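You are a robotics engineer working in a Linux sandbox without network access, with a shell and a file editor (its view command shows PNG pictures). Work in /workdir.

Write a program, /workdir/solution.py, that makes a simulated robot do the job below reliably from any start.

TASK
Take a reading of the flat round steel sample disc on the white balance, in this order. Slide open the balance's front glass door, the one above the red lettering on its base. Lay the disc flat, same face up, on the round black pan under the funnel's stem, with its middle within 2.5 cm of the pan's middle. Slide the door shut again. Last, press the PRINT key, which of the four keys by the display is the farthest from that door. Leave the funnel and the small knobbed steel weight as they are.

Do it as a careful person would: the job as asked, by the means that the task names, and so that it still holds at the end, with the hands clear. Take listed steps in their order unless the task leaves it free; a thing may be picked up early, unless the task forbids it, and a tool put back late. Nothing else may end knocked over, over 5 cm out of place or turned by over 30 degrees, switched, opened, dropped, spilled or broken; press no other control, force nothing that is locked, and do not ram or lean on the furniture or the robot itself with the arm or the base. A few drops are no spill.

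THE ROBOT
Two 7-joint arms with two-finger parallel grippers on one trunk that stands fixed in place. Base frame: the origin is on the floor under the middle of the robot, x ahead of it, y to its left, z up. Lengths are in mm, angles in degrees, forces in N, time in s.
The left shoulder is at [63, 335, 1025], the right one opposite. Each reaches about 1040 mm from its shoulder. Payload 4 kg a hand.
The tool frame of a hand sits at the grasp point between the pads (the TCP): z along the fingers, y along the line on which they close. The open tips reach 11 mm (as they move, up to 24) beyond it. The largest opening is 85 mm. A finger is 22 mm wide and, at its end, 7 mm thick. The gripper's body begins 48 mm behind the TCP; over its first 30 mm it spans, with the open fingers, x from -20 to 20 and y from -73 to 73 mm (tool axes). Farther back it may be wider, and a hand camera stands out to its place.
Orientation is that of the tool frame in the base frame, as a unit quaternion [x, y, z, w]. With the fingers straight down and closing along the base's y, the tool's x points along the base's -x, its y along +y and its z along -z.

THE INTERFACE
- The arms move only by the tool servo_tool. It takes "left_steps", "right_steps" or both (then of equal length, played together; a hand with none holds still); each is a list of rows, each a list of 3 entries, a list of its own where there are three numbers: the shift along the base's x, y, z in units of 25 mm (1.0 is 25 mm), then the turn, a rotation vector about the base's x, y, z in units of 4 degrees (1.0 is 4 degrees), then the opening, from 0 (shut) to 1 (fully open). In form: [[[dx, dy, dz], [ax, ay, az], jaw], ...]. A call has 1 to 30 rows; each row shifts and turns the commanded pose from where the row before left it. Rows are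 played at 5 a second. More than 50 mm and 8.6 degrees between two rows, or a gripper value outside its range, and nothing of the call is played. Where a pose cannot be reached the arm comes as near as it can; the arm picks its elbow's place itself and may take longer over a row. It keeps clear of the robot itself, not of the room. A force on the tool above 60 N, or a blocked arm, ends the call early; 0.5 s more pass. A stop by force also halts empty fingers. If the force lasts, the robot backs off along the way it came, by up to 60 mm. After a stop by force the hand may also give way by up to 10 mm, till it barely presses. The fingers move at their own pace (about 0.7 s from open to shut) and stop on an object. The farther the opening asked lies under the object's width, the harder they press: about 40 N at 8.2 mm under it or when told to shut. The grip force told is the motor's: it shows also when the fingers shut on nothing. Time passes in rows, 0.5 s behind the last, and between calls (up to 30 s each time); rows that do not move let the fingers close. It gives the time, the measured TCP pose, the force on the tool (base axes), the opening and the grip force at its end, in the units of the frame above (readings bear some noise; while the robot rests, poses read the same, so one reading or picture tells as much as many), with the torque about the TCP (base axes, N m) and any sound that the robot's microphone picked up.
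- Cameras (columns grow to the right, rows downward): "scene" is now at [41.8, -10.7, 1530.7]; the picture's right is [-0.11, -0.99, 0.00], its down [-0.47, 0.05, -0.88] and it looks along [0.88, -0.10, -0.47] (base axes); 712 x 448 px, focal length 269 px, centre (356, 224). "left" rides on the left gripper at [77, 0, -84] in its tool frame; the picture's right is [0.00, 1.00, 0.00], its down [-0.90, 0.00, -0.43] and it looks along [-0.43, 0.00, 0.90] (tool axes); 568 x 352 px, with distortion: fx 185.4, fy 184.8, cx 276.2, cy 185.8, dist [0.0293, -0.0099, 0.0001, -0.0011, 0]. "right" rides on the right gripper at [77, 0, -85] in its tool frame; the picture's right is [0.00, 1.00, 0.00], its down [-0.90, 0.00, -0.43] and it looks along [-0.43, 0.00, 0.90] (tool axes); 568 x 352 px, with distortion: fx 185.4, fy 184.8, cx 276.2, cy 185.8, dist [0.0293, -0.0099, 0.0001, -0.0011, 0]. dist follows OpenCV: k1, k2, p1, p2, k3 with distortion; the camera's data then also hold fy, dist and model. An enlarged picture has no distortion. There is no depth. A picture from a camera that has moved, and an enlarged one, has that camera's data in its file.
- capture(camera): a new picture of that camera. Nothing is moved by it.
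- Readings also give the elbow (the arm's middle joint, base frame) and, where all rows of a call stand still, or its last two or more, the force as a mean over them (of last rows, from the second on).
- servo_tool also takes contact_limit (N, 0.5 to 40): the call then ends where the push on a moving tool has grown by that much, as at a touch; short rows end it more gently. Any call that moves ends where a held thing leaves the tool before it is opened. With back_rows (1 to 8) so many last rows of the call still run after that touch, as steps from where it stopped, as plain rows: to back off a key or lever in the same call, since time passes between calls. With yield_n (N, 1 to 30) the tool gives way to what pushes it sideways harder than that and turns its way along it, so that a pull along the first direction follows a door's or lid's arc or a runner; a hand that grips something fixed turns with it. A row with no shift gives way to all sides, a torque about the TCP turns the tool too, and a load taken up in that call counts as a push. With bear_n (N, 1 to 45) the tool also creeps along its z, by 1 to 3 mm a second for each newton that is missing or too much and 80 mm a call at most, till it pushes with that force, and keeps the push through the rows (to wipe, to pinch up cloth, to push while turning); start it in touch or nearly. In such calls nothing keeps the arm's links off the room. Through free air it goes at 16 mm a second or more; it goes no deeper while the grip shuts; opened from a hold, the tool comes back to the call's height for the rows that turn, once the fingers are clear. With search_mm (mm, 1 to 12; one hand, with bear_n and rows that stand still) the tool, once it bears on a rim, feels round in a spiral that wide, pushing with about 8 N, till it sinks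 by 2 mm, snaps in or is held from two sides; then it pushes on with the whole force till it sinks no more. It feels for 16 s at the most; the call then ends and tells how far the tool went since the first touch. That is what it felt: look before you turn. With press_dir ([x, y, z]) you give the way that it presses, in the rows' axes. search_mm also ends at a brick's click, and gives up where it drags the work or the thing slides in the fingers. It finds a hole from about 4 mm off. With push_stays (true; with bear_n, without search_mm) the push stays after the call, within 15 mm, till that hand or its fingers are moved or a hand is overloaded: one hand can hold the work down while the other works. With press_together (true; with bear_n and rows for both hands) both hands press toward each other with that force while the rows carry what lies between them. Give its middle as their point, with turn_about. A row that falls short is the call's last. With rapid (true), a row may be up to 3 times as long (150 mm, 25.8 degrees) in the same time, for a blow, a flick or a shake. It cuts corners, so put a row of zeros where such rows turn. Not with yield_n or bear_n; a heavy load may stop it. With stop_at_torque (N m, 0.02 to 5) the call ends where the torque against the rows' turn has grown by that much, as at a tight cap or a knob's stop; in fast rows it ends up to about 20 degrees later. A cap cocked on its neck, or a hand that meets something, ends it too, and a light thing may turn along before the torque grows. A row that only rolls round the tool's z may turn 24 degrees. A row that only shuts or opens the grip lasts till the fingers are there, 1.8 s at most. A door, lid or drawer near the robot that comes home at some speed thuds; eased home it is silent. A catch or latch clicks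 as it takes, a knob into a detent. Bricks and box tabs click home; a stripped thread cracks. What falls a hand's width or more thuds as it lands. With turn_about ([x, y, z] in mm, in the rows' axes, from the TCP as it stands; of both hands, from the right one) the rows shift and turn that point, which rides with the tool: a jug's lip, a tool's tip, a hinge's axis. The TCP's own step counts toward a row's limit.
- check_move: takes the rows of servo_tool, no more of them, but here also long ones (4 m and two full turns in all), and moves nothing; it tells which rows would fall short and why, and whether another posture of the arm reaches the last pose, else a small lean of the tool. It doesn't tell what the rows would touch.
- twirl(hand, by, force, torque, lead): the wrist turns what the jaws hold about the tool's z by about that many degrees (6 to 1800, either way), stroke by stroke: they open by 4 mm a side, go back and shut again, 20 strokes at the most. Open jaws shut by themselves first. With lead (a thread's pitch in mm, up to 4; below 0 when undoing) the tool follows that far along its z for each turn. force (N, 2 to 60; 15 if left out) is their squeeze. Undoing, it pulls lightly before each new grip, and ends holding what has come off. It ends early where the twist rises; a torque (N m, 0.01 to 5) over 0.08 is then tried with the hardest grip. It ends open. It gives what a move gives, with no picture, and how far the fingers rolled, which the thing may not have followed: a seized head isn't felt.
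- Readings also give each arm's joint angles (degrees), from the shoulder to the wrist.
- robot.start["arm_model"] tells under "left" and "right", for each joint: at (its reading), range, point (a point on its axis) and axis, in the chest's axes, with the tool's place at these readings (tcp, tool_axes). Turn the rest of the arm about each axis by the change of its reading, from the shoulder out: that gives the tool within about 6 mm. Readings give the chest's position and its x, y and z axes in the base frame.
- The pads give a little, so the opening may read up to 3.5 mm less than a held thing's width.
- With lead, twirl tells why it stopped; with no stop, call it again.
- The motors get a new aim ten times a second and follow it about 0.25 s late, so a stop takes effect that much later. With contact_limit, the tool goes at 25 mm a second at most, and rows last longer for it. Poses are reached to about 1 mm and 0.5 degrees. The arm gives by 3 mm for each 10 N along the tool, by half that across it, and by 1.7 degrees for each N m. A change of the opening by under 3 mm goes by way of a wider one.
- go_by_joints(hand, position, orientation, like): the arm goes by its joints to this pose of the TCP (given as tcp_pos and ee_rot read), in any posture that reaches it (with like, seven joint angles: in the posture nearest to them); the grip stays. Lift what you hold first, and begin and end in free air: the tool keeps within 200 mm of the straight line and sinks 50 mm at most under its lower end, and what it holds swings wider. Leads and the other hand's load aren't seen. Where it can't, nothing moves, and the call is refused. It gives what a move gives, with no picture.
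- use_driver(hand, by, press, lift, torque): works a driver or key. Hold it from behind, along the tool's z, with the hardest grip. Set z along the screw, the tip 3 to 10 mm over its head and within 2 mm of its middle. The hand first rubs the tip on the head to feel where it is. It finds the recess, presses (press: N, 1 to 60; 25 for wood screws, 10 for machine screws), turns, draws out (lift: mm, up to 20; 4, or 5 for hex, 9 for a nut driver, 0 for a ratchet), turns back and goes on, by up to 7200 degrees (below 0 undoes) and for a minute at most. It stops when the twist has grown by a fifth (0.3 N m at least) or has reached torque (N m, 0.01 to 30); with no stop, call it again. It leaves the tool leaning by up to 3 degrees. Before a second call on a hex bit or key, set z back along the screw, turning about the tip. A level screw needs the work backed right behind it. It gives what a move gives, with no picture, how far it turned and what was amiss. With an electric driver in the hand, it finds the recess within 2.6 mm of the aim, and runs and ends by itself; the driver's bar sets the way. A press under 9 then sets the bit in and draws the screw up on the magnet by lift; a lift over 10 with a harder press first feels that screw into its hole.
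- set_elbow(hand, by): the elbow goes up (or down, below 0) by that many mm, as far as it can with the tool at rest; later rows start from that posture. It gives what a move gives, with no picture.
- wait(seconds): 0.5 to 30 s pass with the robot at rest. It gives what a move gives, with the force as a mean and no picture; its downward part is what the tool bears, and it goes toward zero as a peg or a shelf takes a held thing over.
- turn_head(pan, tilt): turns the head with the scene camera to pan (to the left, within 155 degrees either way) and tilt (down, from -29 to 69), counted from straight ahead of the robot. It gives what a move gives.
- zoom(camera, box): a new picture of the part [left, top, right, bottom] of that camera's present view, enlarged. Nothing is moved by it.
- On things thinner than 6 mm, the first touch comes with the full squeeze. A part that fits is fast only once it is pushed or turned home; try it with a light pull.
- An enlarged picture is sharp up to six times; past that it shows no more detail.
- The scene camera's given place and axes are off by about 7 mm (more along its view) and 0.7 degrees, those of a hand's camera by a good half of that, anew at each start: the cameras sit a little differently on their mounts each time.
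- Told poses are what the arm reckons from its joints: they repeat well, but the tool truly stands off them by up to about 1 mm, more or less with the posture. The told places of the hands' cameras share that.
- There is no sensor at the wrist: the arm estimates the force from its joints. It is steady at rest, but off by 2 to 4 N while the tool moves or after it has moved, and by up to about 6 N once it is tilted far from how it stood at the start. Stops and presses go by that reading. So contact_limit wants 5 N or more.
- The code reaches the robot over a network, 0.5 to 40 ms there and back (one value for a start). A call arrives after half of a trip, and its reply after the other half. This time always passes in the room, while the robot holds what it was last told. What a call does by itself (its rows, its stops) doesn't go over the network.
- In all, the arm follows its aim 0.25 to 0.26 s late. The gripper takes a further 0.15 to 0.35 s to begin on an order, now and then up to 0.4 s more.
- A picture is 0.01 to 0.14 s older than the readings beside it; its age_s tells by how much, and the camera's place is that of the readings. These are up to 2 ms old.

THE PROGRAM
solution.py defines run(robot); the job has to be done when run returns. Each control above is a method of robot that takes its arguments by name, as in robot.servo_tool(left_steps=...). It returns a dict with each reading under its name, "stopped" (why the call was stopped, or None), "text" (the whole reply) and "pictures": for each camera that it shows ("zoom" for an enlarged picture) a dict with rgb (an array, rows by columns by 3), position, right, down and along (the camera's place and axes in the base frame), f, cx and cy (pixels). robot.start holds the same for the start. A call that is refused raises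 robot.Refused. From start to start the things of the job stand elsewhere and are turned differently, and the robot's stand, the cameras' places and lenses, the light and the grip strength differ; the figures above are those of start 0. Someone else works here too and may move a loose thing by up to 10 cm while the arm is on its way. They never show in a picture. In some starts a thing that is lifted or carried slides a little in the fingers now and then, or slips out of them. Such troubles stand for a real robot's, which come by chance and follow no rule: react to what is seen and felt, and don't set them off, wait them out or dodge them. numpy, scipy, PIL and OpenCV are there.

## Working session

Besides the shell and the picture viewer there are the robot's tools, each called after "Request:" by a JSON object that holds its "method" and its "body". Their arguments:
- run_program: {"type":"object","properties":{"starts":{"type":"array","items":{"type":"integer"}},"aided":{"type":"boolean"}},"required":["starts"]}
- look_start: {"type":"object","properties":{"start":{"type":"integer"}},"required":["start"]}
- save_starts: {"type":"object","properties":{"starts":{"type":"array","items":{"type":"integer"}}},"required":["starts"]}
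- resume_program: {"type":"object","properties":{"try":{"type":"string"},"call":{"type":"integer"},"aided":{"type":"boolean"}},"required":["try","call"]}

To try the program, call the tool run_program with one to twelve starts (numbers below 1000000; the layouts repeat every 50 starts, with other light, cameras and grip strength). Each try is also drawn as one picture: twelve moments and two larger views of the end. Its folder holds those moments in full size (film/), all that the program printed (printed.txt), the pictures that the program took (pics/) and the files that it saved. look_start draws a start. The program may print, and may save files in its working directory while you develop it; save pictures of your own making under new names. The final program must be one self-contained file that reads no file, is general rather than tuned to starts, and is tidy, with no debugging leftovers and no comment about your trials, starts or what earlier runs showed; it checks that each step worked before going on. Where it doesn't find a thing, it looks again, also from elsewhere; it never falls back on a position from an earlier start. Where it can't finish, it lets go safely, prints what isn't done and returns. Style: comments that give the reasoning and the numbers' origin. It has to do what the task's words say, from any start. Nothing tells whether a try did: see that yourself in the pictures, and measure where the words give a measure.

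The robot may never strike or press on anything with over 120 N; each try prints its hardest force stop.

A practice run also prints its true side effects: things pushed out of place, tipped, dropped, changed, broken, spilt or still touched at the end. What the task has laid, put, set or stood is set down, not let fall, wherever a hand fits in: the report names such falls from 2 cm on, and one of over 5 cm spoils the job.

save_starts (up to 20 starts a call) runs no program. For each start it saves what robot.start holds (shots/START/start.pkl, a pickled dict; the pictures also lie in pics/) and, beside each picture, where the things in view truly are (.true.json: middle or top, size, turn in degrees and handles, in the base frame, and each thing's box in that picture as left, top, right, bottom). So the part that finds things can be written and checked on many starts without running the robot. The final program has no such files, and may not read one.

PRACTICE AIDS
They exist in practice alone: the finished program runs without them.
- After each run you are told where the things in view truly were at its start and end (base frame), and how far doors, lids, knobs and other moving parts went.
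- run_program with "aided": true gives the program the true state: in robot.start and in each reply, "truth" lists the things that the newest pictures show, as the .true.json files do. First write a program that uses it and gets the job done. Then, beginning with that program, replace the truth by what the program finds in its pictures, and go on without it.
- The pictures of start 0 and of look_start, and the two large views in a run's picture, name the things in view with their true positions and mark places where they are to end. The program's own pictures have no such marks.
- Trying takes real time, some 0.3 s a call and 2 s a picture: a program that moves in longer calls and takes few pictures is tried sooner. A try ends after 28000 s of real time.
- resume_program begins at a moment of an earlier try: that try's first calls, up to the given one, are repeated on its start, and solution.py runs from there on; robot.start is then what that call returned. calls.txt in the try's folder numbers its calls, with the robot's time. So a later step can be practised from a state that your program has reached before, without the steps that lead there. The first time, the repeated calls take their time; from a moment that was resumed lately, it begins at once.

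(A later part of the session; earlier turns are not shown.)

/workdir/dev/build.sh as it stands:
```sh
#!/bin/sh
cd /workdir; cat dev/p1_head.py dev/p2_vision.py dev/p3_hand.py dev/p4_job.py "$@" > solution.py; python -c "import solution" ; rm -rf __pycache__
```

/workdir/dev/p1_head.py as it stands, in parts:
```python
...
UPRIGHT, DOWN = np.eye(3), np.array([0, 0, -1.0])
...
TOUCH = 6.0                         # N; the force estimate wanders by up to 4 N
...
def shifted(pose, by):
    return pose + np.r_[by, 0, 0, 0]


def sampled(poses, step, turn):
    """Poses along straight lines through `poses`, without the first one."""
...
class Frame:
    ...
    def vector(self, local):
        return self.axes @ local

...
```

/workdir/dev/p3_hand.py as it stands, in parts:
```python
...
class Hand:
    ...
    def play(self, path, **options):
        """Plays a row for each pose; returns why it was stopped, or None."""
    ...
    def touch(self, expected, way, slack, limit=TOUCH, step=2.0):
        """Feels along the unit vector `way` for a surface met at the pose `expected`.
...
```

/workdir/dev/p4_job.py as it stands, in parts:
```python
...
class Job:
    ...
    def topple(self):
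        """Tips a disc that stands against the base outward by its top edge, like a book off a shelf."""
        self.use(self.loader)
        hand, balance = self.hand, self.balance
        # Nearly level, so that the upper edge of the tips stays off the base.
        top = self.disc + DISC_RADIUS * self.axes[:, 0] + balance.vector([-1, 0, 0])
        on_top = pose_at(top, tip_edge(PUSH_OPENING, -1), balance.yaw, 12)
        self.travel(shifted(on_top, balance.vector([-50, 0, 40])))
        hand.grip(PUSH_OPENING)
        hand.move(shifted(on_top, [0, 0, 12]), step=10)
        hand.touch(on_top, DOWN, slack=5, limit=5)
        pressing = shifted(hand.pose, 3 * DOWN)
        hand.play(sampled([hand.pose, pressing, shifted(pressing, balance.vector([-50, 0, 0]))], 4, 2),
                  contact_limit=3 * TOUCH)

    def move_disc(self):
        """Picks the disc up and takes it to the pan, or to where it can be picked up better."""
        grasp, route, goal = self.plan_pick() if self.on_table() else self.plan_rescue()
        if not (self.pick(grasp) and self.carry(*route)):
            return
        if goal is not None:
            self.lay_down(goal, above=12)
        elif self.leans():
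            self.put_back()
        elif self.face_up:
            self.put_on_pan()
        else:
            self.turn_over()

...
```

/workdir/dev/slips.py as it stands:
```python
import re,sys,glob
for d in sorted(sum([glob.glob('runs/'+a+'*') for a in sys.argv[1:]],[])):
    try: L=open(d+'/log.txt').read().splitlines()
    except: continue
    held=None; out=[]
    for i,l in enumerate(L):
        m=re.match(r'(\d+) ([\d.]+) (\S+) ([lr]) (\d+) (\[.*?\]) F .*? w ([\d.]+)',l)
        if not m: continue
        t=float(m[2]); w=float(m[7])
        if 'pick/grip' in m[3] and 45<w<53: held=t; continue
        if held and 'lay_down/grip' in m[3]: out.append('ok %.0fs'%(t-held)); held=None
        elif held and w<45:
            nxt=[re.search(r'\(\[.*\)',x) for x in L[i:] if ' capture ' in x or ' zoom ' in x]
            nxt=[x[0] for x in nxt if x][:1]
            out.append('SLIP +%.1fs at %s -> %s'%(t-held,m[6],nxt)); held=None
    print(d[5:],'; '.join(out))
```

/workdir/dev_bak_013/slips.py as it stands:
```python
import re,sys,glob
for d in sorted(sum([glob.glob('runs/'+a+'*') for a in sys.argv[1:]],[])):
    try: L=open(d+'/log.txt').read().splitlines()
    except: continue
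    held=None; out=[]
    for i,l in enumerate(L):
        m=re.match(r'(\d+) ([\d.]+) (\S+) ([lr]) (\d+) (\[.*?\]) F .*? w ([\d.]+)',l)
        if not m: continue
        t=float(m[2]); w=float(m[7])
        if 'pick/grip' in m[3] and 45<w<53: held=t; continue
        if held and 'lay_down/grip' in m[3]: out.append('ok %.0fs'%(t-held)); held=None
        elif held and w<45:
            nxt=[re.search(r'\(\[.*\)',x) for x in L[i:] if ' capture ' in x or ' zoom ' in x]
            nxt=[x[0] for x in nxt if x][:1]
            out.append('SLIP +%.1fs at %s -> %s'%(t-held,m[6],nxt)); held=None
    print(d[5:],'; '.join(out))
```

Request:
{"method": "run_program", "body": {"starts": [38,36,18], "aided": true}}

```text
start 38: the program ran to its end; ended at 375 s after 321 calls; force stops 0; side effects: none; picture: runs/015_start38/film.png
truly, at the start (base frame, mm): balance front door middle [642.0, 70.0, 1099.0], slid to 0.0 (shut 0.0, open 160.0); steel sample disc middle [383.0, 174.0, 914.0], turned -4.0 degrees; middle of the weighing pan top [725.0, 66.0, 1006.0], turned -90.0 degrees; steel check weight middle [480.0, -86.0, 930.0], turned -90.0 degrees; red stop button middle [537.0, 505.0, 1117.0], slid to 0.0 (shut 0.0, open 5.0); analytical balance cord middle [578.0, 302.0, 919.0]; balance power key middle [677.0, -105.0, 959.0], slid to -0.0 (shut 0.0, open 2.0); analytical balance plug middle [595.0, 370.0, 922.0], turned -90.0 degrees; balance tare key middle [717.0, -105.0, 959.0], slid to -0.0 (shut 0.0, open 2.0); balance data plug middle [692.0, 224.0, 941.0], turned -90.0 degrees
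truly, at the end (base frame, mm): balance front door middle [642.0, 70.0, 1099.0], slid to 0.0 (shut 0.0, open 160.0); steel sample disc middle [727.0, 65.0, 1010.0], turned 34.0 degrees; middle of the weighing pan top [725.0, 66.0, 1006.0], turned -90.0 degrees; balance print key middle [797.0, -105.0, 959.0], slid to -0.0 (shut 0.0, open 2.0); balance power key middle [677.0, -105.0, 959.0], slid to -0.0 (shut 0.0, open 2.0); balance tare key middle [717.0, -105.0, 959.0], slid to -0.0 (shut 0.0, open 2.0); balance calibrate key middle [757.0, -105.0, 959.0], slid to -0.0 (shut 0.0, open 2.0); steel check weight middle [480.0, -86.0, 930.0], turned -90.0 degrees; sample number dial middle [495.0, 597.0, 1050.0], turned to 0.0 degrees (shut 0.0, open 180.0); analytical balance middle [737.0, 42.0, 1072.0], turned -90.0 degrees; red stop button middle [537.0, 505.0, 1117.0], slid to 0.0 (shut 0.0, open 5.0); weighing pan middle [737.0, 79.0, 998.0], slid to 0.2 (shut 0.0, open 3.0); control pendant plug middle [375.0, 550.0, 922.0], turned -90.0 degrees; control pendant cord middle [397.0, 532.0, 919.0]; balance far door middle [834.0, 66.0, 1089.0], slid to 0.0 (shut 0.0, open 160.0); glass vial middle [910.0, -228.0, 942.0], turned -90.0 degrees
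truly, parts that move: balance front door slides from 0 (shut) to 160 (open) mm: 0 at the start, 0 to 160 on the way, 0 at the end; red stop button slides from 0 (shut) to 5 (open) mm: 0 at the start, 0 to 0 on the way, 0 at the end; balance power key slides from 0 (shut) to 2 (open) mm: -0 at the start, -0 to -0 on the way, -0 at the end; balance tare key slides from 0 (shut) to 2 (open) mm: -0 at the start, -0 to -0 on the way, -0 at the end; sample number dial turns from 0 (shut) to 180 (open) degrees: 0 at the start, 0 to 0 on the way, 0 at the end; balance print key slides from 0 (shut) to 2 (open) mm: -0 at the start, -0 to -0 on the way, -0 at the end; balance calibrate key slides from 0 (shut) to 2 (open) mm: -0 at the start, -0 to -0 on the way, -0 at the end; weighing pan slides from 0 (shut) to 3 (open) mm: 0 at the start, 0 to 0.4 on the way, 0.2 at the end
stood -12 ([-137.0, -18.0, 3.0], 0)
The disc slipped out of the fingers.
stood 12 ([-136.0, -15.0, 4.0], 0)
The disc slipped out of the fingers.
The disc slipped out of the fingers.
Done.

start 36: the program ran to its end; ended at 180 s after 162 calls; force stops 0; side effects: none; picture: runs/015_start36/film.png
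truly, at the start (base frame, mm): balance front door middle [792.0, 120.0, 1099.0], slid to 0.0 (shut 0.0, open 160.0); steel sample disc middle [578.0, -184.0, 914.0], turned 134.0 degrees; middle of the weighing pan top [875.0, 116.0, 1006.0], turned -90.0 degrees
truly, at the end (base frame, mm): balance front door middle [792.0, 280.0, 1099.0], slid to 160.0 (shut 0.0, open 160.0); steel sample disc middle [667.0, 89.0, 914.0], turned -172.0 degrees; control pendant plug middle [525.0, 600.0, 922.0], turned -90.0 degrees; control pendant cord middle [547.0, 582.0, 919.0]; sample number dial middle [645.0, 647.0, 1050.0], turned to 0.0 degrees (shut 0.0, open 180.0); balance power key middle [827.0, -55.0, 959.0], slid to -0.0 (shut 0.0, open 2.0); red stop button middle [687.0, 555.0, 1117.0], slid to 0.0 (shut 0.0, open 5.0); analytical balance middle [887.0, 92.0, 1072.0], turned -90.0 degrees; weighing pan middle [887.0, 129.0, 998.0], slid to -0.0 (shut 0.0, open 3.0); balance tare key middle [867.0, -55.0, 959.0], slid to -0.0 (shut 0.0, open 2.0); analytical balance cord middle [728.0, 352.0, 919.0]
truly, parts that move: balance front door slides from 0 (shut) to 160 (open) mm: 0 at the start, 0 to 160 on the way, 160 at the end; sample number dial turns from 0 (shut) to 180 (open) degrees: 0 at the start, 0 to 0 on the way, 0 at the end; red stop button slides from 0 (shut) to 5 (open) mm: 0 at the start, 0 to 0 on the way, 0 at the end; balance print key slides from 0 (shut) to 2 (open) mm: -0 at the start, -0 to -0 on the way, -0 at the end; balance power key slides from 0 (shut) to 2 (open) mm: -0 at the start, -0 to -0 on the way, -0 at the end; balance tare key slides from 0 (shut) to 2 (open) mm: -0 at the start, -0 to -0 on the way, -0 at the end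; balance calibrate key slides from 0 (shut) to 2 (open) mm: -0 at the start, -0 to -0 on the way, -0 at the end; weighing pan slides from 0 (shut) to 3 (open) mm: 0 at the start, 0 to 0 on the way, -0 at the end
The disc slipped out of the fingers.
Could not lay the disc on the pan: there is no clear way for the right hand.
Could not lay the disc on the pan: there is no clear way for the right hand.
Could not lay the disc on the pan: there is no clear way for the right hand.
Not done: lay the disc on the pan, shut the door, press PRINT.

start 18: the program ran to its end; ended at 644 s after 536 calls; force stops 0; side effects: none; picture: runs/015_start18/film.png
truly, at the start (base frame, mm): balance front door middle [492.0, 120.0, 1099.0], slid to 0.0 (shut 0.0, open 160.0); steel sample disc middle [425.0, 22.0, 914.0], turned -20.0 degrees; middle of the weighing pan top [575.0, 116.0, 1006.0], turned -90.0 degrees; balance print key middle [647.0, -55.0, 959.0], slid to -0.0 (shut 0.0, open 2.0); steel check weight middle [330.0, -48.0, 930.0], turned -90.0 degrees; balance power key middle [527.0, -55.0, 959.0], slid to -0.0 (shut 0.0, open 2.0); weighing pan middle [587.0, 129.0, 998.0], slid to 0.0 (shut 0.0, open 3.0); analytical balance middle [587.0, 92.0, 1072.0], turned -90.0 degrees; balance tare key middle [567.0, -55.0, 959.0], slid to -0.0 (shut 0.0, open 2.0); analytical balance cord middle [428.0, 352.0, 919.0]; balance data plug middle [542.0, 274.0, 941.0], turned -90.0 degrees; balance calibrate key middle [607.0, -55.0, 959.0], slid to -0.0 (shut 0.0, open 2.0); balance far door middle [684.0, 117.0, 1089.0], slid to 0.0 (shut 0.0, open 160.0); analytical balance plug middle [445.0, 420.0, 922.0], turned -90.0 degrees; red stop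 button middle [387.0, 555.0, 1117.0], slid to 0.0 (shut 0.0, open 5.0); grey data lead middle [546.0, 406.0, 920.0]
truly, at the end (base frame, mm): balance front door middle [492.0, 120.0, 1099.0], slid to 0.0 (shut 0.0, open 160.0); steel sample disc middle [577.0, 114.0, 1010.0], turned -153.0 degrees; balance power key middle [527.0, -55.0, 959.0], slid to -0.0 (shut 0.0, open 2.0); steel check weight middle [330.0, -48.0, 930.0], turned -90.0 degrees; analytical balance middle [587.0, 92.0, 1072.0], turned -90.0 degrees; weighing pan middle [587.0, 129.0, 998.0], slid to 0.2 (shut 0.0, open 3.0); acrylic cabinet door middle [558.0, -682.0, 1163.0], turned to 0.0 degrees (shut 0.0, open 100.0); balance far door middle [684.0, 117.0, 1089.0], slid to 0.0 (shut 0.0, open 160.0); glass vial middle [825.0, -179.0, 942.0], turned 132.0 degrees; balance data plug middle [542.0, 274.0, 941.0], turned -90.0 degrees; glass vial middle [825.0, -207.0, 942.0], turned 169.0 degrees; glass vial middle [824.0, -236.0, 942.0], turned -154.0 degrees; black vial rack middle [841.0, -207.0, 923.0], turned -91.0 degrees; glass vial middle [858.0, -179.0, 942.0], turned -117.0 degrees; glass vial middle [857.0, -208.0, 942.0], turned -80.0 degrees; glass vial middle [857.0, -236.0, 942.0], turned -43.0 degrees
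truly, parts that move: balance front door slides from 0 (shut) to 160 (open) mm: 0 at the start, 0 to 160 on the way, 0 at the end; balance print key slides from 0 (shut) to 2 (open) mm: -0 at the start, -0 to -0 on the way, -0 at the end; balance power key slides from 0 (shut) to 2 (open) mm: -0 at the start, -0 to -0 on the way, -0 at the end; weighing pan slides from 0 (shut) to 3 (open) mm: 0 at the start, 0 to 0.4 on the way, 0.2 at the end; balance tare key slides from 0 (shut) to 2 (open) mm: -0 at the start, -0 to -0 on the way, -0 at the end; balance calibrate key slides from 0 (shut) to 2 (open) mm: -0 at the start, -0 to -0 on the way, -0 at the end; balance far door slides from 0 (shut) to 160 (open) mm: 0 at the start, 0 to 0 on the way, 0 at the end; red stop button slides from 0 (shut) to 5 (open) mm: 0 at the start, 0 to 0 on the way, 0 at the end
stood 4 ([-123.0, -27.0, 22.0], 55)
seen [-123.8, -28.5, 22.1]
toppled ([-123.0, -27.0, 22.0], 54)
seen [-123.8, -28.5, 22.1]
toppled ([-123.0, -27.0, 22.0], 54)
seen [-123.8, -28.5, 22.1]
toppled ([-134.0, -28.0, 4.0], 0)
stood 2 ([-119.0, -33.0, 25.0], 67)
seen [-121.0, -34.1, 25.6]
toppled ([-119.0, -33.0, 25.0], 67)
seen [-119.8, -34.0, 23.8]
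toppled ([-152.0, -33.0, 5.0], 180)
turn
The disc slipped out of the fingers.
The disc slipped out of the fingers.
Done.
```

```bash
cd /workdir
grep -E "topple/touch|top/topple (l|r)" runs/015_start18/log.txt | cut -c1-175; grep "check" runs/015_start36/log.txt | tail -2 | cut -c1-150; python dev/slips.py 014 015 | sed 's/ -> [^;]*//g; s/ at \[[^]]*\]//g'
```

```text
102 128.8 top/topple/touch r 13 [-131.2, -28.5, 68.5] F [-4.1, 0.1, -0.4] w 16.0 J [90, 46, 18, 108, 89, 61, -153]  stopped in row 4 (right hand): the force on the tool change
103 129.5 top/topple/touch r 1 [-131.1, -27.7, 69.0] F [-4.2, 0.8, -2.1] w 16.0 J [90, 46, 18, 108, 89, 61, -152]  
104 130.8 top/topple/touch r 13 [-131.1, -27.8, 69.0] F [-3.9, 0.4, -0.7] w 16.0 J [90, 46, 18, 108, 89, 61, -152]  stopped in row 4 (right hand): the force on the tool change
105 131.6 top/topple/touch r 1 [-130.7, -28.0, 70.8] F [-4.5, 1.1, -1.8] w 16.0 J [90, 45, 18, 108, 89, 61, -152]  
106 132.9 top/topple/touch r 14 [-131.5, -28.1, 67.6] F [-4.6, -0.5, -0.9] w 16.0 J [90, 46, 18, 108, 89, 61, -152]  stopped in row 4 (right hand): the force on the tool chang
107 133.6 top/topple/touch r 1 [-130.9, -27.7, 69.6] F [-4.3, 0.2, -1.5] w 16.0 J [90, 45, 18, 108, 89, 61, -152]  
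108 137.0 load_disc/top/topple r 14 [-179.9, -28.9, 66.7] F [-1.0, 0.3, -1.5] w 16.0 J [93, 45, 14, 109, 85, 66, -152]  
160 193.5 top/topple/touch r 13 [-131.8, -27.6, 63.4] F [-5.5, 0.1, -1.4] w 15.6 J [79, 45, 2, 107, 94, 71, -152]  stopped in row 4 (right hand): the force on the tool changed
161 194.2 top/topple/touch r 1 [-131.5, -27.9, 65.6] F [-5.6, 0.0, -1.9] w 15.6 J [79, 45, 2, 107, 94, 71, -152]  
162 195.4 top/topple/touch r 11 [-131.5, -28.1, 65.3] F [-5.1, -1.0, -1.4] w 15.6 J [79, 45, 2, 107, 94, 72, -152]  stopped in row 3 (right hand): the force on the tool change
163 196.2 top/topple/touch r 1 [-131.5, -28.1, 65.5] F [-6.6, -1.4, -3.4] w 15.6 J [79, 45, 2, 107, 94, 71, -152]  
164 197.5 top/topple/touch r 12 [-131.6, -27.7, 64.6] F [-4.9, -1.3, -1.8] w 15.6 J [79, 45, 2, 107, 94, 72, -152]  stopped in row 4 (right hand): the force on the tool change
165 198.3 top/topple/touch r 1 [-131.6, -27.8, 64.8] F [-6.3, -0.9, -3.1] w 15.6 J [79, 45, 2, 107, 94, 71, -152]  
166 201.6 load_disc/top/topple r 14 [-179.4, -28.5, 64.0] F [-2.0, -0.1, -1.9] w 15.6 J [84, 45, 0, 109, 89, 76, -153]  
218 254.3 top/topple/touch r 13 [-131.7, -27.7, 44.2] F [-2.4, 0.1, 0.9] w 16.3 J [69, 49, -13, 107, 100, 83, -154]  
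219 257.6 load_disc/top/topple r 14 [-181.3, -28.1, 41.4] F [-1.3, -1.3, -0.8] w 16.3 J [74, 49, -15, 108, 95, 87, -156]  
297 341.7 top/topple/touch r 13 [-130.5, -35.6, 72.2] F [-3.5, -0.3, 0.6] w 15.6 J [90, 45, 19, 109, 90, 61, -153]  stopped in row 3 (right hand): the force on the tool change
298 342.5 top/topple/touch r 1 [-130.3, -35.5, 74.1] F [-2.2, -0.2, -0.4] w 15.6 J [90, 45, 19, 109, 90, 61, -153]  
299 343.8 top/topple/touch r 14 [-130.4, -35.0, 71.5] F [-3.2, -0.6, 0.3] w 15.6 J [90, 45, 19, 109, 90, 61, -153]  stopped in row 4 (right hand): the force on the tool change
300 344.6 top/topple/touch r 1 [-130.1, -35.6, 72.9] F [-4.1, 0.9, -2.0] w 15.6 J [90, 45, 19, 109, 90, 61, -153]  
301 345.9 top/topple/touch r 13 [-130.4, -35.6, 72.3] F [-2.6, 0.6, -1.0] w 15.6 J [90, 45, 19, 109, 90, 61, -153]  stopped in row 4 (right hand): the force on the tool change
302 346.6 top/topple/touch r 1 [-130.0, -34.9, 73.8] F [-4.2, 0.5, -1.7] w 15.6 J [90, 44, 19, 109, 90, 61, -152]  
303 350.0 load_disc/top/topple r 14 [-178.5, -36.0, 71.2] F [-1.6, 0.8, -1.3] w 15.6 J [94, 44, 15, 111, 86, 66, -153]  
355 403.9 top/topple/touch r 13 [-131.6, -33.5, 61.7] F [-1.8, 0.1, 0.9] w 16.3 J [77, 45, 0, 108, 95, 73, -154]  stopped in row 9 (right hand): the force on the tool changed 
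356 407.2 load_disc/top/topple r 14 [-180.6, -34.6, 58.7] F [-1.2, -0.3, -0.3] w 16.3 J [82, 45, -2, 110, 91, 78, -155]  
161 check travel/route_to/can_follow right hand would fall short: row 2 (row 2: joint 4 at its end (1 is at the shoulder); short by 34.0 mm and 3.0 de
162 check travel/route_to/can_follow right hand would fall short: row 2, 3 (row 2: joint 4 at its end (1 is at the shoulder); short by 8.0 mm and 1.0 
014_start18 ok 21s; SLIP +5.8s; ok 9s
014_start36 ok 24s; ok 13s
014_start38 ok 14s; SLIP +1.9s; ok 18s; ok 10s
014_start44 ok 9s; ok 19s; ok 10s; ok 8s
015_start18 ok 12s; SLIP +29.6s; ok 9s; SLIP +30.6s; ok 20s; ok 11s; SLIP +1.9s; SLIP +5.2s; ok 13s
015_start36 SLIP +3.9s; ok 11s; ok 11s; ok 10s
015_start38 ok 14s; SLIP +0.8s; ok 8s; ok 8s; SLIP +1.9s; SLIP +3.6s; ok 12s
```

```bash
cd /workdir; grep -c thud runs/01[45]_*/log.txt | tr '\n' ' '; grep -h thud runs/01[45]_*/log.txt | cut -d' ' -f3 | sort | uniq -c; python - <<'E'
s=open('dev/p4_job.py').read()
a=s.index("        hand.touch(on_top, DOWN"); b=s.index("    def move_disc")
s=s[:a]+'''        pressing = shifted(on_top, 5 * DOWN)        # the arm's give makes that about 5 N
        hand.play(sampled([hand.pose, pressing, shifted(pressing, balance.vector([-50, 0, 0]))], 3, 2),
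                  contact_limit=3 * TOUCH)

'''+s[b:]
open('dev/p4_job.py','w').write(s)
E
cat >> dev/slips.py <<'E'
    T=[eval(x[0])[0] for x in (re.search(r'\(\[.*\)',l) for l in L[:next((i for i,l in enumerate(L) if 'pick (True' in l),len(L))] if ' capture ' in l or ' zoom ' in l) if x]
    if T and max(abs(a-b) for a,b in zip(T[0],T[-1]))>2: print('   MOVED',T[0],T[-1])
E
python dev/slips.py 011 012 013 014 015 | grep MOVED; dev/build.sh dev/spy.py
```

```text
runs/014_start18/log.txt:1 runs/014_start36/log.txt:0 runs/014_start38/log.txt:0 runs/014_start44/log.txt:0 runs/015_start18/log.txt:1 runs/015_start36/log.txt:0 runs/015_start38/log.txt:0       1 put/carry/move
      1 slide_door/touch
   MOVED [188.0, 62.0, 914.0] [203.0, 147.0, 914.0]
```

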